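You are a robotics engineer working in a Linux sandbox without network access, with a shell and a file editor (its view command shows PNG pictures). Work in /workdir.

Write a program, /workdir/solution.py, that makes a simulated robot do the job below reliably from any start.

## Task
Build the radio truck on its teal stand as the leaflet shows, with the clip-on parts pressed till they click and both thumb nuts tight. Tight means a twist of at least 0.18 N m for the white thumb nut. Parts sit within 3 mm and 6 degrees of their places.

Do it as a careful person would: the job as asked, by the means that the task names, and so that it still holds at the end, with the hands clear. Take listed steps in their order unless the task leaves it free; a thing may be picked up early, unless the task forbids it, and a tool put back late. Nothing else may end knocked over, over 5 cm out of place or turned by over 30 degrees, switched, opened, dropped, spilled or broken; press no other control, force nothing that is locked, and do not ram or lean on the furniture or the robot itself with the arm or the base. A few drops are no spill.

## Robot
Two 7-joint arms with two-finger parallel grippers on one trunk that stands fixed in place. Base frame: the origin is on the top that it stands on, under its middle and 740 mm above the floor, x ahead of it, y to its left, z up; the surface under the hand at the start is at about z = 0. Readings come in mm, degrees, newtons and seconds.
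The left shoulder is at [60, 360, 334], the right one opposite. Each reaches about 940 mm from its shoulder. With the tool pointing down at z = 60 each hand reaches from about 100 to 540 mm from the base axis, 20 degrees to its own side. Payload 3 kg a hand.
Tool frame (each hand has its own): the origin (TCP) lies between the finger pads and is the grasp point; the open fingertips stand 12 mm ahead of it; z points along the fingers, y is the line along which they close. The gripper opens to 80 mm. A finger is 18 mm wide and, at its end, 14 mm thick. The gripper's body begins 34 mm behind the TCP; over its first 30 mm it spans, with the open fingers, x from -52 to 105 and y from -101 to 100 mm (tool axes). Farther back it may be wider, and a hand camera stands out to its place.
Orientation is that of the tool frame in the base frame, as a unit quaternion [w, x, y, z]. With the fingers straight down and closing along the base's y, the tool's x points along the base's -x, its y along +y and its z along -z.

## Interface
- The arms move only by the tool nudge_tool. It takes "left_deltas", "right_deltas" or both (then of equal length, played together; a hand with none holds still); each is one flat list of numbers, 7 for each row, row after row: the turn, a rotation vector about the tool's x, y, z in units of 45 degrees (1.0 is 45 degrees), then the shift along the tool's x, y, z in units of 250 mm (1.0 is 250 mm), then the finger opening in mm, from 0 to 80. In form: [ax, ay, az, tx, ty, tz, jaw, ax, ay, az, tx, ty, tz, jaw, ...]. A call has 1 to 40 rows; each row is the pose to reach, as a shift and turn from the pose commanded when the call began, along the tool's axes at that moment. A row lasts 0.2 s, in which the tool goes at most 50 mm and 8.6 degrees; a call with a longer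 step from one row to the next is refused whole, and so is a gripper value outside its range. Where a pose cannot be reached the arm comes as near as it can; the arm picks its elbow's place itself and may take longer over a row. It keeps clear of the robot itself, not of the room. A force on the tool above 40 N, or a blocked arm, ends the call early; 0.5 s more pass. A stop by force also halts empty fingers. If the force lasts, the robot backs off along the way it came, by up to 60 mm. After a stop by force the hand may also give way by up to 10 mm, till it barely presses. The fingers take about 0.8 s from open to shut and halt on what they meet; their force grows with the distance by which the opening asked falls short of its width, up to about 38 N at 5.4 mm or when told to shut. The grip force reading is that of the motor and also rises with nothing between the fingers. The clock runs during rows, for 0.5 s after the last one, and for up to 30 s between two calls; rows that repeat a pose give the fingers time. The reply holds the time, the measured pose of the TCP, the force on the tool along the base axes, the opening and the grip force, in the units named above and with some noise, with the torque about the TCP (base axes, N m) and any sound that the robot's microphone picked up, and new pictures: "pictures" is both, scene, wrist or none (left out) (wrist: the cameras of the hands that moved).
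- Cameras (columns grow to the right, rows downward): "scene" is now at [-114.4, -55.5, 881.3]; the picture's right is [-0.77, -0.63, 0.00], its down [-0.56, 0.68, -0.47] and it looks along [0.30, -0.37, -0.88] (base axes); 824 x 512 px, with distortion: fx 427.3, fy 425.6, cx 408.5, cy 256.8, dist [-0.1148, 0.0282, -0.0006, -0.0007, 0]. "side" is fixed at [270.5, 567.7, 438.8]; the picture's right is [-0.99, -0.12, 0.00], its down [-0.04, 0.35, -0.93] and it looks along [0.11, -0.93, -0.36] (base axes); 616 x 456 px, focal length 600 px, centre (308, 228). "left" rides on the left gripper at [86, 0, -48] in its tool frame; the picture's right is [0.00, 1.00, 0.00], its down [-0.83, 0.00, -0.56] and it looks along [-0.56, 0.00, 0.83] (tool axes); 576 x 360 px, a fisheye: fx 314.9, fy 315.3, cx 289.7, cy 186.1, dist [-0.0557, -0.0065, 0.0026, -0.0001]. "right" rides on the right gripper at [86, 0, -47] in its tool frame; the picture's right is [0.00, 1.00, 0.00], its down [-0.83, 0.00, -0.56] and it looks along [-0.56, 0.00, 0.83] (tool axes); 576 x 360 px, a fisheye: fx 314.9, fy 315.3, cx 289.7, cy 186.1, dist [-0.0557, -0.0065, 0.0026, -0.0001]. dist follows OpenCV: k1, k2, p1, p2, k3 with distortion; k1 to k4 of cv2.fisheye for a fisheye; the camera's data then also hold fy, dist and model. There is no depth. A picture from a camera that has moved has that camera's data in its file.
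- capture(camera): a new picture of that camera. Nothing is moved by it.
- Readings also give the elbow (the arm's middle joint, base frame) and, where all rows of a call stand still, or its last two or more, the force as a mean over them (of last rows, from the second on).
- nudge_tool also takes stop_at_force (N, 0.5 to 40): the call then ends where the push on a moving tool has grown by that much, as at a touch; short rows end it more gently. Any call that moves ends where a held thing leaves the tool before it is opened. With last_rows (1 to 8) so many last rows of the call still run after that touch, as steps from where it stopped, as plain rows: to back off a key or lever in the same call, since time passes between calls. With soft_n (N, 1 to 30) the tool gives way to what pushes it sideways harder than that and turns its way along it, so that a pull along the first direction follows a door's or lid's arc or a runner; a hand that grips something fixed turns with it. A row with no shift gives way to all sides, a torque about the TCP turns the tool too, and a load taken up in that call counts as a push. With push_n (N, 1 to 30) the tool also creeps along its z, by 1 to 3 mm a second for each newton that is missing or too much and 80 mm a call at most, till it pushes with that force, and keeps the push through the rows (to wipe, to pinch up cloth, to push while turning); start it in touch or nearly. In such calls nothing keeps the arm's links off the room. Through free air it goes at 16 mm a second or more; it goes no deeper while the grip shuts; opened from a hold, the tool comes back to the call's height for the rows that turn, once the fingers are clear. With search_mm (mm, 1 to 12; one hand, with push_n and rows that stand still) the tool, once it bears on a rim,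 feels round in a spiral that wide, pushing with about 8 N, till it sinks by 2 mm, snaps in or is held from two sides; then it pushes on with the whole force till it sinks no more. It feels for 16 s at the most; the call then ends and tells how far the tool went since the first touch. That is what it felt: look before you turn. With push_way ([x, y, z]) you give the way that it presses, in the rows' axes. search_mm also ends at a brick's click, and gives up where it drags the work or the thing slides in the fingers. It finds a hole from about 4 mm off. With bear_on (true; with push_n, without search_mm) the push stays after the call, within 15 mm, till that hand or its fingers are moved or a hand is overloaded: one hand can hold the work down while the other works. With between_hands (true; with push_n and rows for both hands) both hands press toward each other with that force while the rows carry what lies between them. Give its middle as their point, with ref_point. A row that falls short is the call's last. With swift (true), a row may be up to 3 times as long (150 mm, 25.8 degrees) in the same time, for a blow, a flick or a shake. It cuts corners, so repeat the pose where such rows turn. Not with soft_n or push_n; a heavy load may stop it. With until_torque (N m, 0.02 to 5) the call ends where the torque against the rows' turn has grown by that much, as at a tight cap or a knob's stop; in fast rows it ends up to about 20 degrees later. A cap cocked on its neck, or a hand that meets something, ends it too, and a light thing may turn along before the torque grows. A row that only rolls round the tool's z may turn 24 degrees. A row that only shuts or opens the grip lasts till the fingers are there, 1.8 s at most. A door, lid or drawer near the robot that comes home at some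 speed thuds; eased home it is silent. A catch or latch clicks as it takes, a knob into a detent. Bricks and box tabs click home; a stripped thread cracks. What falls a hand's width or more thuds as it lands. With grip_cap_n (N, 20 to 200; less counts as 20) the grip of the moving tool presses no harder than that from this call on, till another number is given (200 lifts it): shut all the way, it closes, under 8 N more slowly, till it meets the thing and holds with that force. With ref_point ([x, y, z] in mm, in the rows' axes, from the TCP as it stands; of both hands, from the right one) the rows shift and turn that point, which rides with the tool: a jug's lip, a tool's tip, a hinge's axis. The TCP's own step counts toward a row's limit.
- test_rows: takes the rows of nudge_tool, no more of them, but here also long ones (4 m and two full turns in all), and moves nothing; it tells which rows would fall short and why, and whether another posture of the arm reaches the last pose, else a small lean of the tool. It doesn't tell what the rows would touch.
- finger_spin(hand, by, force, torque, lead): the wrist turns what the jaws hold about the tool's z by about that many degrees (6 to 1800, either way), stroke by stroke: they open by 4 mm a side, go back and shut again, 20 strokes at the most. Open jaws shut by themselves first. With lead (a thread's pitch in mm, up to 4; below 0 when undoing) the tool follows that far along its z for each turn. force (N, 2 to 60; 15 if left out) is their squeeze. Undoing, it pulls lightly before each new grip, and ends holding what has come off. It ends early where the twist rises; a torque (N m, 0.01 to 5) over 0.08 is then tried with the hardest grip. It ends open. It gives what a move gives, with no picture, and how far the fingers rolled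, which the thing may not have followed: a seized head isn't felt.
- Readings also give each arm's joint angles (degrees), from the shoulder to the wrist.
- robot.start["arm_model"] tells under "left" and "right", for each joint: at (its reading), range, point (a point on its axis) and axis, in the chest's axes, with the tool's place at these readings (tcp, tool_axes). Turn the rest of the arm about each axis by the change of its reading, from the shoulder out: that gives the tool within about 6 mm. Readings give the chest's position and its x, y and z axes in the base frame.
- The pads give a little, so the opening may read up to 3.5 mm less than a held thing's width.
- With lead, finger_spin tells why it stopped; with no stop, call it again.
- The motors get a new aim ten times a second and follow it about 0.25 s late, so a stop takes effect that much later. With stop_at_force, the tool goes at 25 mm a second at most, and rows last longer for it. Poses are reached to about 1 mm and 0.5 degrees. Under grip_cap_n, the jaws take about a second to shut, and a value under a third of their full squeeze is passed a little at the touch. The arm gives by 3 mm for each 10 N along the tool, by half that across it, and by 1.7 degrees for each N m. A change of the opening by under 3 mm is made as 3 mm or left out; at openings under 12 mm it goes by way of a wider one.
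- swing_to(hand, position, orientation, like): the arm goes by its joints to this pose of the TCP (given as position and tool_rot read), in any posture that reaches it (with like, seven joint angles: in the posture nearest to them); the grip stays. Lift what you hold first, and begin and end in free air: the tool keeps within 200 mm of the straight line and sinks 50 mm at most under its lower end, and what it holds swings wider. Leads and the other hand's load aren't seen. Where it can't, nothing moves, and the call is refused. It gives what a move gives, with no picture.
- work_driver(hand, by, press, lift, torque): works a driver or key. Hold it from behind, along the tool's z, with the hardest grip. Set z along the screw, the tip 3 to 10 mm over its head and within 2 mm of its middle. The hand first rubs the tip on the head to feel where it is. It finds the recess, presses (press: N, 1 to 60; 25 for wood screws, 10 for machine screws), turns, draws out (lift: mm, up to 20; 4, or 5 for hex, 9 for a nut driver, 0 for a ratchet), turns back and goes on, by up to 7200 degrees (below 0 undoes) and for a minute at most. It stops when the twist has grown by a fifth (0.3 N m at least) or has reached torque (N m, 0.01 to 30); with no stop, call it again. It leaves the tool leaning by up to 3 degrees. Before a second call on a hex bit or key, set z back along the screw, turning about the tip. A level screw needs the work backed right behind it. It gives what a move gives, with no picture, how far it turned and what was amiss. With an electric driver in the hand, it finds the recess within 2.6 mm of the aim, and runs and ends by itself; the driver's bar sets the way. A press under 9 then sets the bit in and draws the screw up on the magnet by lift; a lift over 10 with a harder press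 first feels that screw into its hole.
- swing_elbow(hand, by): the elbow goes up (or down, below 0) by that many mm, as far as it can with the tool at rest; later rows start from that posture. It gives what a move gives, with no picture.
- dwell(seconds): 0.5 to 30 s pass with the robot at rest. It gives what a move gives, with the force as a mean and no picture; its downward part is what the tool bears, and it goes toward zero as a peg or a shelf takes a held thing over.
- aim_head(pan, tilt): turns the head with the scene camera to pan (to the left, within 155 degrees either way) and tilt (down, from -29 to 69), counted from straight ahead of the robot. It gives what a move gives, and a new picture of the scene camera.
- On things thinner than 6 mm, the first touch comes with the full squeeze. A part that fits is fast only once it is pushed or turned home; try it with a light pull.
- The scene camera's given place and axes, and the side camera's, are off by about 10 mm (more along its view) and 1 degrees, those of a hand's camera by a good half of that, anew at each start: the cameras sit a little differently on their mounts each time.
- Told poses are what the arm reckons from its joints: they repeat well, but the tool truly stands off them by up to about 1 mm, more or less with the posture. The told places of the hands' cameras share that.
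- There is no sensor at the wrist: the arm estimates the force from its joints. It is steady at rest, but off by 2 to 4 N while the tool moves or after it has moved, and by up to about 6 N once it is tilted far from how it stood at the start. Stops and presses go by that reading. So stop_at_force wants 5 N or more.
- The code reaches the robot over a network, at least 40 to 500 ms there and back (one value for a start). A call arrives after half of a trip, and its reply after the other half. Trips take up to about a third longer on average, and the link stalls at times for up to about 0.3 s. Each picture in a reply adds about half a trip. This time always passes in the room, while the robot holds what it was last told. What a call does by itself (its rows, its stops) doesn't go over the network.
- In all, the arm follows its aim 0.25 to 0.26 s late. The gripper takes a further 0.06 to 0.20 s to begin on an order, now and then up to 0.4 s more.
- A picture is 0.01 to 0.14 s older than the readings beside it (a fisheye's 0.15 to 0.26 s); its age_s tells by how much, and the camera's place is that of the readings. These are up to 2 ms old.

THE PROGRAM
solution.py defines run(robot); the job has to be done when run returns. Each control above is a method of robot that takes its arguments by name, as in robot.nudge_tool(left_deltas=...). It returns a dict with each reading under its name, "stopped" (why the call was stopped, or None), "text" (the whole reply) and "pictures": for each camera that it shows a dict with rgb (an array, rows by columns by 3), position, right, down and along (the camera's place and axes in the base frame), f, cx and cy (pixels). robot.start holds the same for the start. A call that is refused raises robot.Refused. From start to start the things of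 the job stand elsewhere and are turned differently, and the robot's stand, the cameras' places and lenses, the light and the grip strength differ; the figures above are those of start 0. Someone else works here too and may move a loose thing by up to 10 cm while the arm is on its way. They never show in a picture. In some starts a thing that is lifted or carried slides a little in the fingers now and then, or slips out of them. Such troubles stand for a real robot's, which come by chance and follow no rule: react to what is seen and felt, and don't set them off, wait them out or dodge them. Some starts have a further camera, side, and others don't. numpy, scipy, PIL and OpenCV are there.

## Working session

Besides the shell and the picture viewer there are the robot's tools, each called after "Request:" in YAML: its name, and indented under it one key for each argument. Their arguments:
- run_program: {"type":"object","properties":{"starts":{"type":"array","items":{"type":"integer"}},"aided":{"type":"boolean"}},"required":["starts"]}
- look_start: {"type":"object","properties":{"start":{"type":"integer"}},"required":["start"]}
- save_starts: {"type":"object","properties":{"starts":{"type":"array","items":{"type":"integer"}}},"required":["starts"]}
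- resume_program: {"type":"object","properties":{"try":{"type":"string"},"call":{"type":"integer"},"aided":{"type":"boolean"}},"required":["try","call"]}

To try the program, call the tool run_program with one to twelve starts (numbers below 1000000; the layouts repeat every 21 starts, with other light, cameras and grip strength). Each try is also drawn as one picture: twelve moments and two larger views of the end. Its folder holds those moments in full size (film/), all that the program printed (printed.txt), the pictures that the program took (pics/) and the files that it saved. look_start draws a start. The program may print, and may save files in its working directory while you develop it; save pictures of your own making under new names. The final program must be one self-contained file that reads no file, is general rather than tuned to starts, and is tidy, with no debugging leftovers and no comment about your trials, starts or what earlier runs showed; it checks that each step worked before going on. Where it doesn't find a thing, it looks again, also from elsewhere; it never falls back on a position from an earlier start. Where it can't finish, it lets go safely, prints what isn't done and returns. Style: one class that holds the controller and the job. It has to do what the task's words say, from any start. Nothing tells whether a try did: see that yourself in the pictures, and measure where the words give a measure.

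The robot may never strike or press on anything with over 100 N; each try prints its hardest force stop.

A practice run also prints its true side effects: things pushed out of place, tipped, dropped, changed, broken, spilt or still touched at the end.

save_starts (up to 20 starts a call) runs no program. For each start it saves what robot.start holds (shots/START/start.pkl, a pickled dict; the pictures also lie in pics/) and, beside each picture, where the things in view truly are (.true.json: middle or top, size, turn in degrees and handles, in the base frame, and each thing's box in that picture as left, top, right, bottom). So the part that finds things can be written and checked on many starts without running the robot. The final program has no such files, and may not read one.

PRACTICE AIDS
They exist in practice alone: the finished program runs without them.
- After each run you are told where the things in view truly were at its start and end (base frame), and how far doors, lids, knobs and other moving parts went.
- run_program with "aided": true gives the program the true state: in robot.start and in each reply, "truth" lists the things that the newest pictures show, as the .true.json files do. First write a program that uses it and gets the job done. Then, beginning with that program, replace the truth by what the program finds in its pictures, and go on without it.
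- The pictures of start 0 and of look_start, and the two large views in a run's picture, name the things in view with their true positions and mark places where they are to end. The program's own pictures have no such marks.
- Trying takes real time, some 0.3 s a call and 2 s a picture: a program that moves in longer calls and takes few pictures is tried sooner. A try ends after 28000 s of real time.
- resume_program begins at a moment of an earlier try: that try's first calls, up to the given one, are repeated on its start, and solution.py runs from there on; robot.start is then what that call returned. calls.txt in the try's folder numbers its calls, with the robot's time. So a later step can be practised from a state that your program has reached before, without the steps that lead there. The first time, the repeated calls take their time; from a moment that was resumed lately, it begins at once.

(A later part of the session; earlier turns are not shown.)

View /workdir/m1.png

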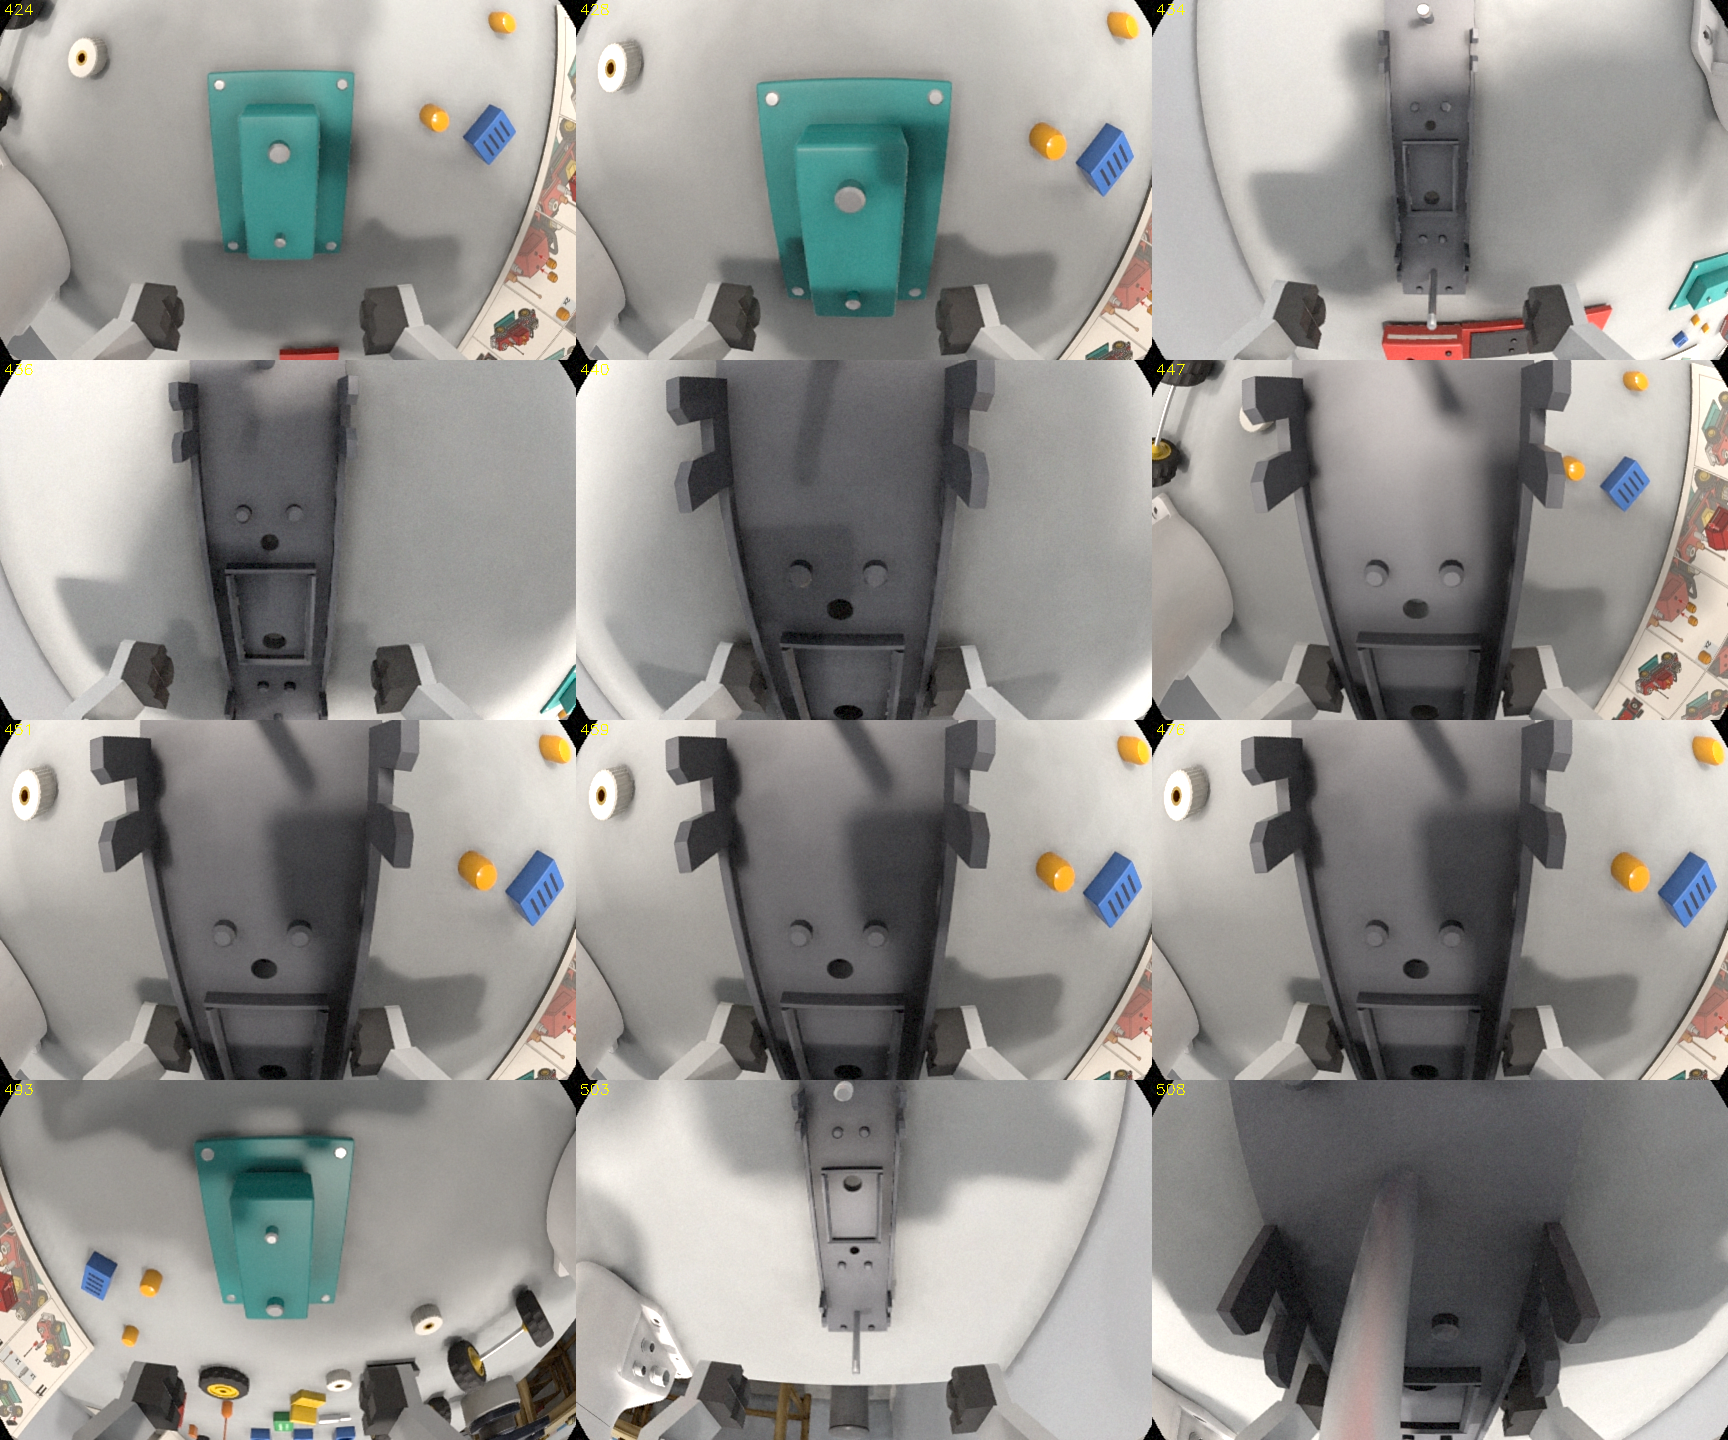

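```bash
cd /workdir; cat src/30_vision.py; cat dev/wrap.py
```

```text
# ---------------------------------------------------------------- pictures

def grey_of(rgb):
    """The colour that the grey table has in a picture."""
    pixels = rgb[::4, ::4].reshape(-1, 3) + np.float32(1)
    shares = pixels / pixels.mean(1, keepdims=True)
    plain = np.ptp(shares, axis=1) <= max(0.45, np.percentile(np.ptp(shares, axis=1), 20))
    return np.median(shares[plain], 0) * np.median(pixels[plain])


def make_view(picture, correction):
    """A picture with its lens and its camera's frame, as told and as corrected."""
    told = shift(*picture["position"])
    u, _, v = np.linalg.svd(np.array([picture["right"], picture["down"], picture["along"]], float).T)
    told[:3, :3] = u @ v
    image = np.asarray(picture["rgb"], np.uint8).tobytes(), np.shape(picture["rgb"])
    rgb = np.frombuffer(image[0], np.uint8).reshape(image[1])
    return Record(rgb=rgb, image=image, grey=grey_of(rgb), told=told, frame=told @ correction,
                  blockers=[], focal=np.array([picture["f"], picture.get("fy", picture["f"])]),
                  centre=np.array([picture["cx"], picture["cy"]]), bend=np.array(picture["dist"], float))


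@lru_cache(12)
def smoothed(image):
    return cv2.GaussianBlur(np.frombuffer(image[0], np.uint8).reshape(image[1]).astype(np.float32), (0, 0), 0.6)


def bent(view, angle):
    k, square = view.bend, angle * angle
    return 1 + square * (k[0] + square * (k[1] + square * (k[2] + square * k[3])))


def project(view, points):
    """Pixels of points in a hand camera's fisheye picture."""
    local = (points - view.frame[:3, 3]) @ view.frame[:3, :3]
    radius = np.hypot(local[..., 0], local[..., 1]) + 1e-9
    angle = np.minimum(np.arctan2(radius, local[..., 2]), 1.45)
    return local[..., :2] * (angle * bent(view, angle) / radius)[..., None] * view.focal + view.centre


def rays(view, pixels):
    flat = (np.asarray(pixels, float) - view.centre) / view.focal
    radius = norm(flat, axis=-1) + 1e-9
    angle = radius
    for _ in range(10):
        angle = radius / bent(view, angle)
    local = np.concatenate([flat * (np.sin(angle) / radius)[..., None], np.cos(angle)[..., None]], -1)
    return local @ view.frame[:3, :3].T


def on_level(view, pixels, height):
    ways = rays(view, pixels)
    return view.frame[:3, 3] + ways * ((height - view.frame[2, 3]) / ways[..., 2:])


def in_picture(view, pixels, margin=3):
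    height, width = view.rgb.shape[:2]
    x, y = abs(pixels[..., 0] - width / 2), abs(pixels[..., 1] - height / 2)
    return (x < width / 2 - margin) & (y < height / 2 - margin) & (x * x + y * y < (0.545 * width - margin) ** 2)


def sample(image, pixels):
    pixels = np.asarray(pixels, np.float32)
    flat = pixels.reshape(-1, pixels.shape[-2], 2)
    values = cv2.remap(image, flat[..., 0], flat[..., 1], cv2.INTER_LINEAR, borderMode=cv2.BORDER_REPLICATE)
    return values.reshape(pixels.shape[:-1] + image.shape[2:])


def seen_edges(view, shape, frame, others=(), most=700):
    """The shape's edges that this picture shows past the fingers and the other (shape, frame) pairs."""
    eye = view.frame[:3, 3]
    points, tangents = outline(shape, frame, eye, most)
    keep = np.flatnonzero(in_picture(view, project(view, points), 5))
    for other, place in list(view.blockers) + list(others):
        keep = keep[~hidden(other, place, points[keep], eye)]
    return points[keep], tangents[keep]


def find_edges(view, points, tangents, reach):
    """For each edge point: pixels to the picture's nearest edge, how sure that is, and pixels per mm of motion."""
    pixels = project(view, points)
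    along = unit(project(view, points + 0.1 * tangents) - pixels)
    across = along[:, ::-1] * [-1, 1]
    gain = np.stack([((project(view, points + 0.05 * way) - pixels) * across).sum(1) / 0.05 for way in np.eye(3)], 1)
    steps = np.arange(-reach - 1, reach + 1.01, 0.5)
    line = pixels[:, None] + across[:, None] * steps[:, None]
    profile = sum(sample(smoothed(view.image), line + k * along[:, None]) for k in (-1.2, 0, 1.2)) / 3
    slope = norm(profile[:, 2:] - profile[:, :-2], axis=2)
    middle = slope[:, 1:-1]
    merit = np.sqrt(middle) * (middle >= slope[:, :-2]) * (middle >= slope[:, 2:]) * np.exp(-(steps[2:-2] / reach) ** 2)
    best, rows = merit.argmax(1) + 1, np.arange(len(points))
    before, peak, after = slope[rows, best - 1], slope[rows, best], slope[rows, best + 1]
    offset = steps[best + 1] + 0.25 * (before - after) / np.minimum(before - 2 * peak + after, -1e-6)
    found = (merit.max(1) > 0) & in_picture(view, pixels, reach + 2)
    return np.where(found, offset, 0), found * peak ** 2 / (peak ** 2 + 49), gain


def robust_step(slopes, offsets, weights, stiffness, pull, reach):
    """Least-squares step that discounts stray edges and is held back by a prior."""
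    step = np.zeros(slopes.shape[1])
    for _ in range(6):
        weight = weights / (1 + ((offsets - slopes @ step) / max(0.5, reach / 4)) ** 2) ** 2
        step = np.linalg.solve(slopes.T @ (slopes * weight[:, None]) + stiffness,
                               slopes.T @ (weight * offsets) + stiffness @ pull)
    return step


def group_edges(views, members, frame, others):
    """What each picture shows of the edges of a rigid group of (shape, offset) members, in the group's frame."""
    edges = []
    for view, (shape, offset) in product(views, members):
        rest = [(other, frame @ place) for other, place in members if place is not offset] + list(others)
        points, tangents = seen_edges(view, shape, frame @ offset, rest)
        edges += [(view, apply(inv(frame), points), tangents @ frame[:3, :3])] * bool(len(points))
    return edges


def fit(views, members, frame, spread, others, reaches=(5, 3, 2, 2, 1.5)):
    """Moves a rigid group of (shape, offset) members till its edges lie on the pictures' edges.

    spread says how far the frame may be off, in shifts along and turns about the base's axes."""
    stiffness = 3 * np.diag(np.array(spread, float) ** -2)
    start, edges = frame, []
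    for index, reach in enumerate(reaches):
        if index % 2 == 0:
            edges = group_edges(views, members, frame, others)
        if not edges:
            return frame
        rows = []
        for view, points, tangents in edges:
            points = apply(frame, points)
            zoom = np.clip(230 / norm(points.mean(0) - view.frame[:3, 3]), 1, max(1, reach / 2))
            offsets, weights, gain = find_edges(view, points, tangents @ frame[:3, :3].T, round(2 * reach * zoom) / 2)
            rows.append(np.c_[gain, np.radians(np.cross(points - frame[:3, 3], gain)), offsets, weights])
        rows = np.vstack(rows)
        pull = np.r_[start[:3, 3] - frame[:3, 3], untwist(start @ inv(frame))[3:]]
        frame = moved(frame, robust_step(rows[:, :6], rows[:, 6], rows[:, 7], stiffness, pull, reach))
    return frame


def edge_field(image, floor=1.5):
    """Per pixel, how surely a thin edge passes, as a vector at twice the angle of its normal."""
    dx, dy = cv2.Sobel(image, cv2.CV_32F, 1, 0, scale=1 / 8), cv2.Sobel(image, cv2.CV_32F, 0, 1, scale=1 / 8)
    mix = np.full((1, 3), 1 / 3, np.float32)
    xx, yy, xy = (cv2.GaussianBlur(cv2.transform(a * b, mix), (0, 0), 0.7) for a, b in ((dx, dx), (dy, dy), (dx, dy)))
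    vectors = cv2.merge([xx - yy, 2 * xy])
    energy = cv2.magnitude(xx - yy, 2 * xy) + 1e-6
    slope = np.sqrt(energy)
    ridge = np.maximum(slope - 0.8 * cv2.GaussianBlur(slope, (0, 0), 3), 0) ** 2
    noise = max(0.5, floor * float(np.median(slope[::3, ::3]))) ** 2
    return vectors * (ridge / (ridge + noise) / energy)[..., None]


@lru_cache(24)
def field_of(image, blur):
    return cv2.GaussianBlur(field_of(image, 0), (0, 0), blur) if blur else edge_field(smoothed(image))


def edge_support(view, points, tangents, blur=0.0, shifts=np.zeros((1, 3))):
    """For each shift and edge point, how well the picture bears that edge out (-1 to 1)."""
    along = unit(project(view, points + 0.1 * tangents) - project(view, points))
    wanted = np.c_[along[:, 1] ** 2 - along[:, 0] ** 2, -2 * along[:, 0] * along[:, 1]].astype(np.float32)
    pixels = project(view, points + shifts[:, None])
    return np.einsum("spk,pk->sp", sample(field_of(view.image, blur), pixels), wanted) * in_picture(view, pixels)


def support(views, shape, frame, others=(), slack=0):
    """The share of the shape's visible edges that the pictures bear out within the slack, and how many points that rests on."""
    shifts = slack * np.vstack([np.zeros(3), np.eye(3), -np.eye(3)])[:7 if slack else 1]
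    values = [edge_support(view, *edges, shifts=shifts).max(0) for view in views
              for edges in [seen_edges(view, shape, frame, others, 400)] if len(edges[0])]
    return (float(np.concatenate(values).mean()), sum(map(len, values))) if values else (0.0, 0)


def search(views, shape, frame, span, turns, others=(), step=1.5):
    """The best fitting frame among level shifts within the span and the given turns about the shape's middle."""
    line = np.arange(-span, span + 0.01, step)
    shifts = np.array([[x, y, 0] for x in line for y in line])
    middle = shift(*apply(frame, shape.middle))
    best = -np.inf, frame
    for angles in turns:
        place = middle @ twist(np.r_[0, 0, 0, angles]) @ inv(middle) @ frame
        total = np.zeros(len(shifts))
        for view in views:
            points, tangents = seen_edges(view, shape, place, others, 220)
            if len(points):
                blur = round(0.9 * step * view.focal[0] / norm(middle[:3, 3] - view.frame[:3, 3])) / 2
                total += edge_support(view, points, tangents, blur, shifts).sum(1) / (len(points) + 20)
        if total.max() > best[0]:
            best = total.max(), shift(*shifts[total.argmax()]) @ place
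    return best[1]


def pin_group(views, members, frame, others):
    """The frame within a few mm of this one that fits a level group of (shape, offset) members best, and how sure that is."""
    edges, shifts = group_edges(views, members, frame, others), np.mgrid[-4:4.1:0.5, -4:4.1:0.5, 0:1].reshape(3, -1).T

    def merits(place, shifts, blur):
        total = sum(edge_support(view, apply(place, points), tangents @ place[:3, :3].T, blur, shifts).sum(1)
                    for view, points, tangents in edges)
        strays = norm((shifts + place[:3, 3] - frame[:3, 3])[:, :2], axis=1) ** 2 + apart(place, frame)[1] ** 2
        return total / (sum(len(edge[1]) for edge in edges) + 40) - 0.008 * strays

    yaws, options = np.arange(-1.4, 1.5, 0.7), []
    scores = np.array([merits(frame @ turn("z", yaw), shifts, 1.0) for yaw in yaws])
    for _ in range(4):
        yaw, best = np.unravel_index(scores.argmax(), scores.shape)
        scores[:, norm(shifts - shifts[best], axis=1) < 1.3] = -np.inf
        option = shift(*shifts[best]) @ frame @ turn("z", yaws[yaw])
        option = fit(views, members, option, (0.8, 0.8, 0.7, 0.3, 0.3, 0.5), others, (3, 2, 2, 1.5))
        options.append((option, merits(option, np.zeros((1, 3)), 0)[0]))
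    return max(options, key=lambda option: option[1])


def imprint(view, shape, frame, others):
    """The edges that the picture shows on a held shape past the others, as points and directions in the tool's frame."""
    field, eye = field_of(view.image, 0), view.frame[:3, 3]
    pixels = np.argwhere(norm(field, axis=2) > 0.7)[::2, ::-1]
    pixels = pixels[in_picture(view, pixels, 4)]
    enter, leave = cast(shape, apply(inv(frame), eye), rays(view, pixels) @ frame[:3, :3])
    depth = np.where(enter < leave + 4, enter, np.inf).min(1)
    pixels, depth = pixels[np.isfinite(depth)], depth[np.isfinite(depth), None]
    angles = np.arctan2(*field[pixels[:, 1], pixels[:, 0]].T[::-1]) / 2
    points, further = (eye + depth * rays(view, pixels + step * np.c_[-np.sin(angles), np.cos(angles)]) for step in (0, 1))
    keep = np.flatnonzero(~np.any([hidden(*blocker, points, eye) for blocker in view.blockers + others], 0))
    keep = keep[::len(keep) // 300 + 1]
    return apply(inv(view.tool), points[keep]), unit(further - points)[keep] @ view.tool[:3, :3]


def best_slide(view, marks, leeway, middle, angles, step, count, blur):
    """Of the slides and turns between the pads round the middle one, the likeliest for these marks, and how well it fits.

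    A thing slides down most readily; other ways count for nothing from the leeway on."""
    slides = middle[:3, 3] + step * np.mgrid[-count:count + 1, :1, -count:count + 1].reshape(3, -1).T
    moves = slides @ view.tool[:3, :3].T
    doubts = norm(moves[:, :2], axis=1) / leeway + np.maximum(moves[:, 2] / leeway, -moves[:, 2] / 50)
    found = []
    for angle in untwist(middle)[4] + angles:
        frame = view.tool @ turn("y", angle)
        scores = edge_support(view, apply(frame, marks[0]), marks[1] @ frame[:3, :3].T, blur, moves).mean(1)
        scores *= np.maximum(1 - doubts - abs(angle) / (4 * leeway), 0)
        found.append((shift(*slides[scores.argmax()]) @ turn("y", angle), scores.max()))
    return max(found, key=lambda each: each[1])


def track(view, marks, leeway, others):
    """How a held thing with this imprint has slid in the tool's frame, if the picture plainly shows it past the others."""
    points, eye = apply(view.tool, marks[0]), view.frame[:3, 3]
    if len(points) < 20 or any(hidden(*other, points - drop, eye).mean() > 0.1 for other in others for drop in (0, [0, 0, 6])):
        return np.eye(4)
    still = best_slide(view, marks, 30, np.eye(4), np.arange(-1, 1.1, 0.5), 0.25, 2, 0)[1]
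    rough = best_slide(view, marks, leeway, np.eye(4), np.arange(-24, 25, 3), 1, 11, 1.5)[0]
    slide, score = best_slide(view, marks, leeway, rough, np.arange(-3, 3.1, 0.75), 0.3, 4, 0)
    return slide if score > max(0.25, still + 0.12) else np.eye(4)


def sameness(before, after, shape, grip):
    """How well the broad edges on the far end of a held shape recur in a later picture; 1 if too little of it shows."""
    first, second = (edge_field(cv2.resize(smoothed(view.image), None, fx=1 / 3, fy=1 / 3, interpolation=cv2.INTER_AREA))
                     for view in (before, after))
    cells, frame, eye = np.argwhere(norm(first, axis=2) > 0.6), before.tool @ inv(grip), before.frame[:3, 3]
    ways = rays(before, 3 * cells[:, ::-1] + 1)
    enter, leave = cast(shape, apply(inv(frame), eye), ways @ frame[:3, :3])
    depth = np.where((enter < leave + 4) & (leave > 0), enter, 1000).min(1)
    points = eye + depth[:, None] * ways
    far = (depth < 1000) & (norm(apply(inv(before.tool), points)[:, ::2], axis=1) > 25) & in_picture(before, 3 * cells[:, ::-1] + 1, 8)
    rows, columns = cells[far & ~np.any([hidden(*blocker, points, eye) for blocker in before.blockers], 0)].T
    edges = first[rows, columns]
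    return max((edges * second[rows + step, columns]).sum() for step in (-1, 0, 1)) / (edges ** 2).sum() if len(rows) > 150 else 1


def teal_blob(rgb):
    """The pixels of the largest teal patch."""
    hue, colourful, bright = cv2.split(cv2.cvtColor(np.ascontiguousarray(rgb), cv2.COLOR_RGB2HSV))
    mask = ((abs(hue.astype(int) - 90) < 12) & (colourful > 85) & (bright > 20)).astype(np.uint8)
    count, labels, stats, _ = cv2.connectedComponentsWithStats(cv2.morphologyEx(mask, cv2.MORPH_OPEN, np.ones((3, 3))))
    return np.argwhere(labels == 1 + stats[1:, 4].argmax())[:, ::-1] if count > 1 else np.zeros((0, 2))


def head_ray(picture, pixel):
    lens = np.array([[picture["f"], 0, picture["cx"]], [0, picture.get("fy", picture["f"]), picture["cy"]], [0, 0, 1]])
    flat = cv2.undistortPoints(np.array([[pixel]], float), lens, np.array(picture.get("dist", [0] * 5), float))
    return np.r_[flat.ravel(), 1] @ np.array([picture["right"], picture["down"], picture["along"]])


def rough_mount(views, stand):
    """The camera's correction and the stand's frame that match the stand's teal outline in the pictures."""
    ways = np.array([[np.cos(angle), np.sin(angle)] for angle in np.arange(16) * np.pi / 8])
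    blobs = [teal_blob(view.rgb) for view in views]
    extents = [(blob @ ways.T).max(0) for blob in blobs]
    middle = np.median([on_level(view, blob.mean(0), 12) for view, blob in zip(views, blobs)], 0)

    def misfit(values):
        corners = apply(shift(*values[6:8]) @ turn("z", values[8]), stand.corners[:16])
        for view in views:
            view.frame = view.told @ twist(values)
        misses = [(project(view, corners) @ ways.T).max(0) - extent for view, extent in zip(views, extents)]
        return np.concatenate(misses + [values[:3] / 8, values[3:6]])

    best = min((least_squares(misfit, np.r_[np.zeros(6), middle[:2], yaw], loss="soft_l1") for yaw in (-150, -90, -30)),
               key=lambda result: result.cost).x
    return twist(best), shift(*best[6:8]) @ turn("z", best[8])


def pad_edges(view):
    """Points and directions (base frame) along the edges of both finger pads."""
    ends = PAD_EDGES + [0, view.opening / 2, 0]
    starts, stops = apply(view.tool, np.vstack([ends, ends * [1, -1, 1]])).transpose(1, 0, 2)
    return np.linspace(starts, stops, 10).reshape(-1, 3), np.tile(unit(stops - starts), (10, 1))


def match_pads(views, correction):
    """The camera's correction, shifted across its view so that the finger pads fall on their edges in the pictures."""
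    shifts, scores = np.mgrid[-7:7.1:0.5, -7:7.1:0.5, 0:1].reshape(3, -1).T, 0
    for view in views:
        view.frame = view.told @ correction
        scores += edge_support(view, *pad_edges(view), 1.0, -shifts @ view.frame[:3, :3].T).sum(1)
    return correction @ shift(*shifts[scores.argmax()])


def fit_mount(views, shape, frame, correction, reaches, pads=True):
    """Refines the camera's correction and an upright shape's frame together, on the edges of the shape and the pads."""
    stiffness = 3 * np.diag(np.array([6, 6, 6, 1, 1, 1, 20, 20, 0.5, 10.0]) ** -2)
    for reach in reaches:
        rows = []
        for view in views:
            view.frame = view.told @ correction
            for (points, tangents), free in [(seen_edges(view, shape, frame), 1)] + [(pad_edges(view), 0)] * pads:
                offsets, weights, gain = find_edges(view, points, tangents, reach)
                axes, turning = view.frame[:3, :3], np.radians(np.cross(points - view.frame[:3, 3], gain))
                yawing = np.radians(np.cross(points - frame[:3, 3], gain))[:, 2]
                rows.append(np.c_[-gain @ axes, -turning @ axes, free * gain, free * yawing, offsets, weights * (3 - 2 * free)])
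        rows, pull = np.vstack(rows), np.r_[-untwist(correction), 0, 0, -frame[2, 3], 0]
        step = robust_step(rows[:, :10], rows[:, 10], rows[:, 11], stiffness, pull, reach)
        correction, frame = correction @ twist(step), moved(frame, np.r_[step[6:9], 0, 0, step[9]])
    for view in views:
        view.frame = view.told @ correction
    return correction, frame


def find_mount(views, shape):
    """The camera's correction and the stand's frame, from pictures that show the stand."""
    correction, frame = rough_mount(views, shape)
    correction, frame = fit_mount(views, shape, frame, correction, (6, 4, 3), pads=False)
    frame = max((frame, frame @ turn("z", 180)), key=lambda each: support(views, shape, each)[0])
    return fit_mount(views, shape, frame, match_pads(views, correction), (6, 5, 4, 3, 2, 2, 2, 1.5))
"development wrapper: logs calls and pictures"
from sol import *
import pickle,time,traceback,copy,glob
np.set_printoptions(suppress=True,precision=2,linewidth=200)
def strip(v):
    return Record(**{k:x for k,x in vars(v).items() if k not in('smooth','fields','image')})
def dress(v):
    if v.rgb.ndim<3: v.rgb=cv2.imdecode(v.rgb,1)
    if not hasattr(v,'image'): v.image=(v.rgb.tobytes(),v.rgb.shape); v.rgb=np.frombuffer(v.image[0],np.uint8).reshape(v.image[1])
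    return v
def fmt(x):
    if isinstance(x,(float,np.floating)): return '%.2f'%x
    if isinstance(x,(tuple,list,np.ndarray)): return '['+' '.join(('%.1f'%y if len(x)>2 else fmt(y)) if isinstance(y,(float,np.floating)) else fmt(y) for y in x)+']'
    return str(x)
class Counting:
    def __init__(s,robot,b): s.__dict__.update(robot=robot,b=b)
    def __getattr__(s,name):
        x=getattr(s.robot,name)
        if name in('Refused','reply') or not callable(x): return x
        def f(**k):
            r=x(**k); s.b.n+=1; return r
        return f
class Dev(TruckBuilder):
    quiet=(); loud=False; pecks=[]
    def __init__(s,robot):
        s.t0=time.time(); s.n=0; s.trace=[]; s.truth=[]; s.views=[]
        if 'left' not in robot.start.get('pictures',{}) or 'right' not in robot.start['pictures']: robot.start['pictures']=pickle.load(open('/workdir/shots/0/start.pkl','rb'))['pictures']
        super().__init__(Counting(robot,s))
    def note(s,*a):
        if a[0]=='pecks': a=(a[0],s.pecks,*a[1:]); s.pecks=[]
        if a[0] not in s.quiet: s.log(s.n,*map(fmt,a))
    def peck(s,*a):
        h=super().peck(*a); s.pecks=s.pecks+[h]; return h
    def log(s,*a):
        if s.loud: print(*a)
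        else:
            with open('log.txt','a') as f: print(*a,file=f)
    def call(s,control,**k):
        try: r=super().call(control,**k)
        except InterruptedError:
            s.log(s.n,'  SLIP',(s.state['stopped'] or '')[:50],[l for l in s.state['text'].splitlines() if l.startswith('heard')]); raise
        if r['stopped']=='refused': s.log(s.n,'  refused',control,k.get('hand')); return r
        s.trace.append(control[0] if k.get('pictures','none')=='none' else 'P')
        if r.get('truth'): s.truth=r['truth']
        if r['stopped']: s.log(s.n,'  stopped',control[:5],r['stopped'][:95].replace('stopped in row','row').replace('the force on the tool changed by as much as was asked','touch').split(';')[0],*[fmt(s.force(a)) for a in s.arms if a.name+'_deltas' in k or k.get('hand')==a.name])
        for l in r['text'].splitlines():
            if l.startswith('heard'): s.log(s.n,'  ',l)
        return r
    def arrived(s,arm,goal):
        ok=super().arrived(arm,goal)
        if not ok and not s.state['stopped']: s.note('  short',arm.name,s.tool(arm)[:3,3],s.tool(arm)[:3,3]-goal[:3,3],apart(s.tool(arm),goal)[1],s.joints(arm).round().astype(int).tolist(),[l[l.find('('):][:90] for l in s.state['text'].splitlines() if 'short' in l or 'reach' in l][:1])
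        return ok
    def set_room(s,*a): s.room=a; super().set_room(*a)
    def look(s,arm):
        v=super().look(arm); v.hand=arm.name; v.n=s.n; w=strip(v); w.truth=s.truth; w.rgb=cv2.imencode('.png',np.ascontiguousarray(v.rgb))[1]
        w.things=[(p.kind,p.frame.copy() if p.state!='held' else s.tool([a for a in s.arms if a.load is p][0])@inv(p.grip),p.state) for p in s.parts+[s.stand] if p.state!='lost']
        with open('views.pkl','ab') as f: pickle.dump(w,f)
        return v
    def save(s):
        parts=[{k:(x if k!='views' else [v.n for v in x]) for k,x in vars(p).items() if k not in('shape','carrier','gripped')} for p in s.parts]
        arms=[dict(offset=a.offset,top=a.top,slant=a.slant,jaw=a.jaw,correction=a.correction,aim=a.aim,camera=a.camera,load=[i for i,p in enumerate(s.parts) if p is a.load]) for a in s.arms]
        pickle.dump(dict(n=s.n,parts=parts,arms=arms,stand=s.stand.frame,room=s.room,extra=getattr(s,'extra',None),parents=getattr(s,'parents',[]),failures=[(a.name,g) for a,g in s.failures],first=[v.n for v in s.first_views],places=[([k for k in s.kit if s.kit[k] is h][0],f) for h,f in s.first_places],phantoms=s.phantoms,missed=s.missed,joints=[s.joints(a) for a in s.arms]),open('state%d.pkl'%s.n,'wb'))
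    def load(s,run,n):
        d=pickle.load(open(glob.glob(f'/workdir/runs/{run}*/state{n}.pkl')[0],'rb')); s.n=d['n']; s.set_stand(d['stand']); s.set_room(*(d['room'] if len(d['room'])==3 else (d['room'][0],[(c[:,0].min(),c[:,1].min(),c[:,1].max()) for c in d['room'][2].corners.reshape(-1,8,3)],d['room'][1]))); s.extra=d['extra']; s.parents=d.get('parents',[])+[(run,n)]; s.saved=d
        pool={v.n:v for r,m in s.parents for v in views_of(r) if v.n<=m}; get=lambda v:dress(v) if not isinstance(v,int) else get(pool[v])
        for v in pool.values(): v.frame=v.told@d['arms'][v.hand=='right']['correction']; v.blockers[0]=(s.screens,np.eye(4)); v.offset=getattr(v,'offset',np.zeros(3))
        s.failures=[(s.arms[a=='right'],g) for a,g in d.get('failures',[])]
        s.first_views=[get(v) for v in d.get('first',[])]; s.first_places=[(s.kit[k],f) for k,f in d.get('places',[])]; s.phantoms=d.get('phantoms',[]); s.missed=d.get('missed',[])
        for p,(kind,carrier,place) in zip(d['parts'],STEPS):
            q=Record(**{'tries':0,'vouched':False,'home':p['state']=='fitted','frame':None,**p}); q.shape=s.kit[kind]; q.carrier=next(x for x in s.parts+[s.stand] if x.kind==carrier); q.seat=shift(*place); q.step=len(s.parts); q.views=[get(v) for v in p.get('views',[])]; s.parts.append(q)
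        for a,x in zip(s.arms,d['arms']):
            vars(a).update(x); a.load=s.parts[x['load'][0]] if x['load'] else None
    def advance(s,p):
        s.note('--',p.kind,p.tries,'%.0fs'%(time.time()-s.t0)); return super().advance(p)
    def attempt(s,*a):
        s.save(); return super().attempt(*a)
    def report(s):
        import resource; print('calls',s.n,'%.0f s'%(time.time()-s.t0),'cpu %.0f'%time.process_time(),'MB',resource.getrusage(0).ru_maxrss//1000)
    def part(s,kind,i=0): return [p for p in s.parts if p.kind==kind][i]
    def force(s,arm): return np.array(s.state[arm.name+'_contact_force'],float)
def views_of(run):
    f=glob.glob(f'/workdir/runs/{run}*/views.pkl'); out=[]
    if not f: return out
    f=open(f[0],'rb')
    while True:
        try: x=pickle.load(f)
        except EOFError: return out
        out+=x if isinstance(x,list) else [x]
def runner(body,cls=Dev):
    def run(robot):
        b=cls(robot)
        try: body(b)
        except Exception: print(traceback.format_exc()[-900:])
        b.report()
    return run
```

```bash
cd /workdir; cat src/10_geo.py; sed -n 1,140p src/50_robot.py
```

```text
"""Builds the radio truck on its stand. Lengths are in mm, angles in degrees, forces in N."""
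from functools import lru_cache
from itertools import islice, product
from types import SimpleNamespace as Record

import cv2
import numpy as np
from numpy.linalg import inv, norm
from scipy.optimize import least_squares
from scipy.sparse.csgraph import dijkstra
from scipy.spatial import ConvexHull, cKDTree
from scipy.spatial.distance import cdist
from scipy.spatial.transform import Rotation


# ---------------------------------------------------------------- frames and solids

def shift(x=0.0, y=0.0, z=0.0):
    frame = np.eye(4)
    frame[:3, 3] = x, y, z
    return frame


def twist(vector):
    """The frame for a shift and a rotation vector."""
    frame = shift(*vector[:3])
    frame[:3, :3] = cv2.Rodrigues(np.radians(np.array(vector[3:6], float)))[0]
    return frame


def untwist(frame):
    return np.r_[frame[:3, 3], Rotation.from_matrix(frame[:3, :3]).as_rotvec(degrees=True)]


def turn(axis, angle):
    return twist([0, 0, 0] + [angle * (name == axis) for name in "xyz"])


def moved(frame, step):
    """The frame after a shift and a turn about its own origin, both along the base axes."""
    result = twist(step) @ shift(*-frame[:3, 3]) @ frame
    result[:3, 3] += frame[:3, 3]
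    return result


def apply(frame, points):
    return np.asarray(points, float) @ frame[:3, :3].T + frame[:3, 3]


def unit(vectors):
    return vectors / (norm(vectors, axis=-1, keepdims=True) + 1e-12)


def apart(one, other):
    """Distance and angle between two frames."""
    step = untwist(inv(one) @ other)
    return norm(step[:3]), norm(step[3:])


def spiral(radius):
    """Level shifts that wind outward to the radius and end in the middle."""
    shares = np.r_[np.arange(1, 25) / 24, 0]
    return [shift(*radius * share ** 0.7 * np.array([np.cos(19 * share), np.sin(19 * share)])) for share in shares]


def box(x0, x1, y0, y1, z0, z1, colour):
    return np.array([[x, y, z] for x in (x0, x1) for y in (y0, y1) for z in (z0, z1)], float), colour


def slab(outline, y0, y1, colour):
    return np.array([[x, y, z] for x, z in outline for y in (y0, y1)], float), colour


def rod(start, end, radius, colour, end_radius=None):
    start, end = np.array(start, float), np.array(end, float)
    along = unit(end - start)
    across = unit(np.cross(along, [1, 0, 0] if abs(along[0]) < 0.9 else [0, 1, 0]))
    sides = 16 if radius < 8 else 28
    angles = (np.arange(sides) + 0.5) * 2 * np.pi / sides
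    ring = np.outer(np.cos(angles), across) + np.outer(np.sin(angles), np.cross(along, across))
    ring *= 1 + 3.3 / sides ** 2
    return np.vstack([start + radius * ring, end + (end_radius or radius) * ring]), colour


def peg(x, y, z0, z1, radius, colour, end_radius=None):
    return rod((x, y, z0), (x, y, z1), radius, colour, end_radius)


def disc(y0, y1, z, radius, colour, end_radius=None):
    return rod((0, y0, z), (0, y1, z), radius, colour, end_radius)


def thinned_points(points, spacing):
    return points[np.unique((points / spacing).round(), axis=0, return_index=True)[1]]


def make_hull(solids):
    """The face planes of a union of convex solids, and a ball round them."""
    faces = [ConvexHull(corners).equations for corners, _ in solids]
    planes = [each[np.unique(each.round(4) + 0.0, axis=0, return_index=True)[1]] for each in faces]
    corners = np.vstack([corners for corners, _ in solids])
    middle = (corners.min(0) + corners.max(0)) / 2
    return Record(planes=np.vstack(planes), first=np.cumsum([0] + [len(each) for each in planes[:-1]]), corners=corners,
                  colours=np.array([colour for _, colour in solids]), middle=middle,
                  radius=norm(corners - middle, axis=1).max())


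def make_shape(solids, spacing=1.5):
    """A hull with points along its outer edges and points over its skin."""
    shape, edges, skin = make_hull(solids), [], []
    for index, (corners, _) in enumerate(solids):
        hull = ConvexHull(corners)
        faces = hull.equations
        for face, neighbours in enumerate(hull.neighbors):
            a, b, c = corners[hull.simplices[face]]
            count = int(max(norm(b - a), norm(c - a), norm(c - b)) / 2.0) + 1
            u, v = np.nonzero(np.add.outer(np.arange(count + 1), np.arange(count + 1)) <= count)
            skin.append(a + np.outer(u / count, b - a) + np.outer(v / count, c - a))
            for opposite, other in enumerate(neighbours):
                if other > face and faces[face, :3] @ faces[other, :3] < 0.9999:
                    start, end = corners[np.delete(hull.simplices[face], opposite)]
                    count = max(1, round(norm(end - start) / spacing))
                    rest = np.r_[unit(end - start), faces[face, :3], faces[other, :3], index]
                    points = start + np.outer((np.arange(count) + 0.5) / count, end - start)
                    edges.append(np.c_[points, np.tile(rest, (count, 1))])
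    edges, skin = np.vstack(edges), np.vstack(skin[::-1])
    points, left, right, owner = edges[:, :3], edges[:, 6:9], edges[:, 9:12], edges[:, 12].astype(int)
    inside = depths(shape, points)
    inside[np.arange(len(points)), owner] = 1
    keep = inside.min(1) > -0.05
    alike = shape.colours[owner][:, None] == shape.colours
    for one, other in ((left, right), (right, left)):
        flush = ((depths(shape, points + 0.3 * other - 0.1 * one) < 0) & alike).any(1)
        keep &= ~(flush & (depths(shape, points + 0.3 * other + 0.2 * one).min(1) > 0))
    shape.edges, shape.tangents, shape.left, shape.right = points[keep], edges[keep, 3:6], left[keep], right[keep]
    shape.sharp, shape.gleam = (shape.left * shape.right).sum(1) < 0.85, None
    skin = thinned_points(skin, 2.5)
    shape.skin = skin[depths(shape, skin).min(1) > -0.5]
    return shape


def depths(shape, points):
    """For each point and solid, how far the point is outside (below 0: inside)."""
    if len(points) > 8000:
        return np.vstack([depths(shape, half) for half in np.array_split(points, 2)])
    return np.maximum.reduceat(points @ shape.planes[:, :3].T + shape.planes[:, 3], shape.first, axis=1)


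def cast(shape, origins, ways):
    """For each ray and solid, how far along the ray it enters and leaves."""
    slope = (ways @ shape.planes[:, :3].T).astype(np.float32)
    slope[abs(slope) < 1e-7] = 1e-7
    reach = -(np.atleast_2d(origins) @ shape.planes[:, :3].T + shape.planes[:, 3]).astype(np.float32) / slope
    return (np.maximum.reduceat(np.where(slope < 0, reach, -1e9), shape.first, axis=1),
            np.minimum.reduceat(np.where(slope > 0, reach, 1e9), shape.first, axis=1))


def hidden(shape, frame, points, eye):
    """Which points the shape, standing at the frame, hides from the eye."""
    points, eye = apply(inv(frame), points), apply(inv(frame), eye)
    ways = unit(eye - points)
    near = np.flatnonzero(norm(np.cross(shape.middle - eye, ways), axis=1) < shape.radius)
    result = np.zeros(len(points), bool)
    if len(near):
        enter, leave = cast(shape, points[near], ways[near])
        before = enter < norm(eye - points[near], axis=1)[:, None]
        result[near] = ((leave - np.maximum(enter, 0) > 0.4) & before).any(1)
    return result


def outline(shape, frame, eye, most=700):
    """Points and directions (base frame) of the edges that the shape shows to the eye."""
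    ways = apply(inv(frame), eye) - shape.edges
    left, right = (ways * shape.left).sum(1) > 0, (ways * shape.right).sum(1) > 0
    shown = np.flatnonzero((left ^ right) | (left & right & shape.sharp))
    shown = shown[np.unique(np.linspace(0, len(shown) - 1, most).astype(int))]
    points = apply(frame, shape.edges[shown])
    free = ~hidden(shape, frame, points, eye)
    points, tangents = points[free], shape.tangents[shown[free]] @ frame[:3, :3].T
    if shape.gleam and abs(frame[2, 2]) < 0.5:
        return map(np.vstack, zip((points, tangents), outline(shape.gleam, shift(z=3) @ frame, eye, most)))
    return points, tangents



# ---------------------------------------------------------------- the controller and the job

PARK = np.array([0.0, -15, 0, 60, 0, 90, 0])
FLOOR = 90
EFFORT = np.array([1, 1, 0.8, 0.7, 0.4, 0.4, 0.25])


class TruckBuilder:
    def __init__(self, robot):
        self.robot, self.state, self.sounds = robot, dict(robot.start), []
        self.dice = np.random.default_rng(0)
        self.kit = make_kit()
        self.mounts, self.screens = make_hull(mount_solids() + barred_solids(100)), make_hull(mount_solids())
        self.holds = {kind: make_holds(kind, self.kit[kind]) for kind in PINCHES}
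        self.parts, self.stand, self.failures, self.missed, self.phantoms = [], None, [], [], []
        self.first_views, self.first_places, self.suspect = [], [], None
        self.set_room(-500, [(480, -1500, 1500)], 2000)
        self.arms = [self.make_arm(name) for name in ("left", "right")]

    def make_arm(self, name):
        chain = make_chain(self.robot.start, name)
        arm = Record(name=name, chain=chain, balls=arm_balls(chain), jaw=80.0, correction=np.eye(4), load=None,
                     top=0, slant=np.zeros(2), offset=np.zeros(3), calibrated=False)
        arm.aim = self.tool(arm)
        arm.camera = inv(arm.aim) @ make_view(self.robot.start["pictures"][name], np.eye(4)).told
        return arm

    # ------------------------------------------------------------ single calls

    def call(self, control, **arguments):
        """Works a control. Raises InterruptedError if a held part has left the fingers."""
        try:
            reply = getattr(self.robot, control)(**arguments)
        except self.robot.Refused:
            reply = {"stopped": "refused", "text": ""}
        self.state.update(reply)
        self.sounds += [line for line in reply["text"].splitlines() if line.startswith("heard")]
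        for arm in self.arms:
            if arm.load and "left the tool" in (reply["stopped"] or ""):
                self.state.update(self.robot.nudge_tool(pictures="none", **{arm.name + "_deltas": [0] * 14}))
            if arm.load and self.state[arm.name + "_gripper_width"] < 2:
                part, arm.load, arm.aim = arm.load, None, self.tool(arm)
                part.frame, part.state = arm.aim @ inv(part.grip), "lost"
                raise InterruptedError(f"The {part.kind} slipped out of the fingers.")
        return reply

    def clicks(self):
        """How many clips have been heard to take, less those heard to come off again."""
        return sum(sound.count("snap") + sound.count("click") - sound.count("pop") for sound in self.sounds)

    def tool(self, arm):
        frame = shift(*self.state[arm.name + "_position"])
        frame[:3, :3] = Rotation.from_quat(np.roll(self.state[arm.name + "_tool_rot"], -1)).as_matrix()
        return frame

    def joints(self, arm):
        return np.array(self.state[arm.name + "_joint angles"], float)

    def other(self, arm):
        return self.arms[arm is self.arms[0]]

    def play(self, ways, pictures="none", **options):
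        """Plays a list of tool frames for each (arm, frames) pair, all in one call."""
        for arm, frames in ways:
            steps = [untwist(inv(arm.aim) @ frame) for frame in frames]
            options[arm.name + "_deltas"] = [float(v) for step in steps for v in (*step[3:] / 45, *step[:3] / 250, arm.jaw)]
        reply = self.call("nudge_tool", pictures=pictures, **options)
        for arm, frames in ways:
            arm.aim = self.tool(arm) if reply["stopped"] or "short by" in reply["text"] else frames[-1]
        return reply

    def glide(self, arm, goal, pace=40, rest=0, **options):
        """Moves the tool straight to the goal through free air, by at most pace a row. Tells whether it got there."""
        for _ in range(4):
            distance, angle = apart(arm.aim, goal)
            count = int(max(distance / pace, angle / 7.5)) + 1
            frames = list(between(arm.aim, goal, np.arange(1, count + 1) / count)) + [goal] * rest
            self.play([(arm, frames[:40])], **options)
            if count <= 40 or arm.aim is not frames[39]:
                break
        return self.arrived(arm, goal)

    def arrived(self, arm, goal):
        """Whether the tool stands at the goal. If it is farther from its aim than the arm gives, it has lost that aim."""
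        if max(np.divide(apart(self.tool(arm), arm.aim), (12, 5))) > 1:
            arm.aim = self.tool(arm)
        return max(np.divide(apart(self.tool(arm), goal), (3, 2))) < 1

    def set_jaw(self, arm, opening):
        arm.jaw = float(np.clip(opening, 0, 80))
        self.play([(arm, [arm.aim] * 2)])
        return self.state[arm.name + "_gripper_width"]

    def look(self, arm):
        picture = self.play([(arm, [arm.aim] * 2)], pictures="wrist")["pictures"][arm.name]
        view = make_view(picture, arm.correction)
        view.tool, view.opening, view.offset = self.tool(arm), self.state[arm.name + "_gripper_width"], arm.offset
        view.blockers = [(self.screens, np.eye(4))]
        for each in self.arms:
            solids = hand_solids(self.state[each.name + "_gripper_width"])
            hand = make_hull(solids[:5] if each is arm else solids)
            hand.planes[:, 3] -= 1.5
            view.blockers.append((hand, self.tool(each)))
        return view

    # ------------------------------------------------------------ travel

    def things(self, *without):
        """The (shape, frame) pairs of the stand and of the parts that lie about or are fitted."""
        return [(part.shape, part.frame) for part in self.parts + [self.stand]
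                if part and part.state in ("loose", "fitted") and not any(part is each for each in without)]

    def truck(self):
        """The (shape, frame) pairs of the fitted parts."""
        return [(part.shape, part.frame) for part in self.parts if part.state == "fitted"]

    def gauge(self, arm, load=None, low=False, neighbour=None):
        """A function that gives, for postures, the arm's room to the surroundings and to the robot itself.

        load is a (shape, frame in the tool) pair. With low, the hand may come near the table and the parts."""
        balls, other = arm.balls, self.other(arm)
        if load:
            centres, radii = cover(apply(arm.chain.tool @ load[1], load[0].skin))
            balls = Record(link=np.r_[balls.link, np.full(len(radii), 7)], centre=np.vstack([balls.centre, centres]),
                           radius=np.r_[balls.radius, radii])
        fixed = ball_centres(other.chain, other.balls, self.joints(other) if neighbour is None else neighbour)[0]
        outer, inner, far = balls.link >= 2, balls.link <= 2, balls.link >= 5
        high = outer & ((balls.link < 6) | (balls.radius > 45)) if low else outer
        tree = cKDTree(np.vstack([apply(frame, shape.skin[::5]) for shape, frame in self.things()] + [[0, 0, -1000]]))

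        def measure(joints):
            centres = ball_centres(arm.chain, balls, joints)
            flat, size = centres.reshape(-1, 3), centres.shape[:2]
            room = np.minimum(depths(self.easel, flat).min(1), flat[:, 1] - self.wall).reshape(size) - balls.radius
            parts = tree.query(centres[:, high], distance_upper_bound=90)[0]
            ground = np.minimum(parts - 8, centres[:, high, 2] - (20 if low else FLOOR)) - balls.radius[high]
            body = np.minimum((cdist(flat, fixed) - other.balls.radius - 10).min(1).reshape(size),
                              depths(self.mounts, flat).min(1).reshape(size) + np.where(high, 0, 30))
```

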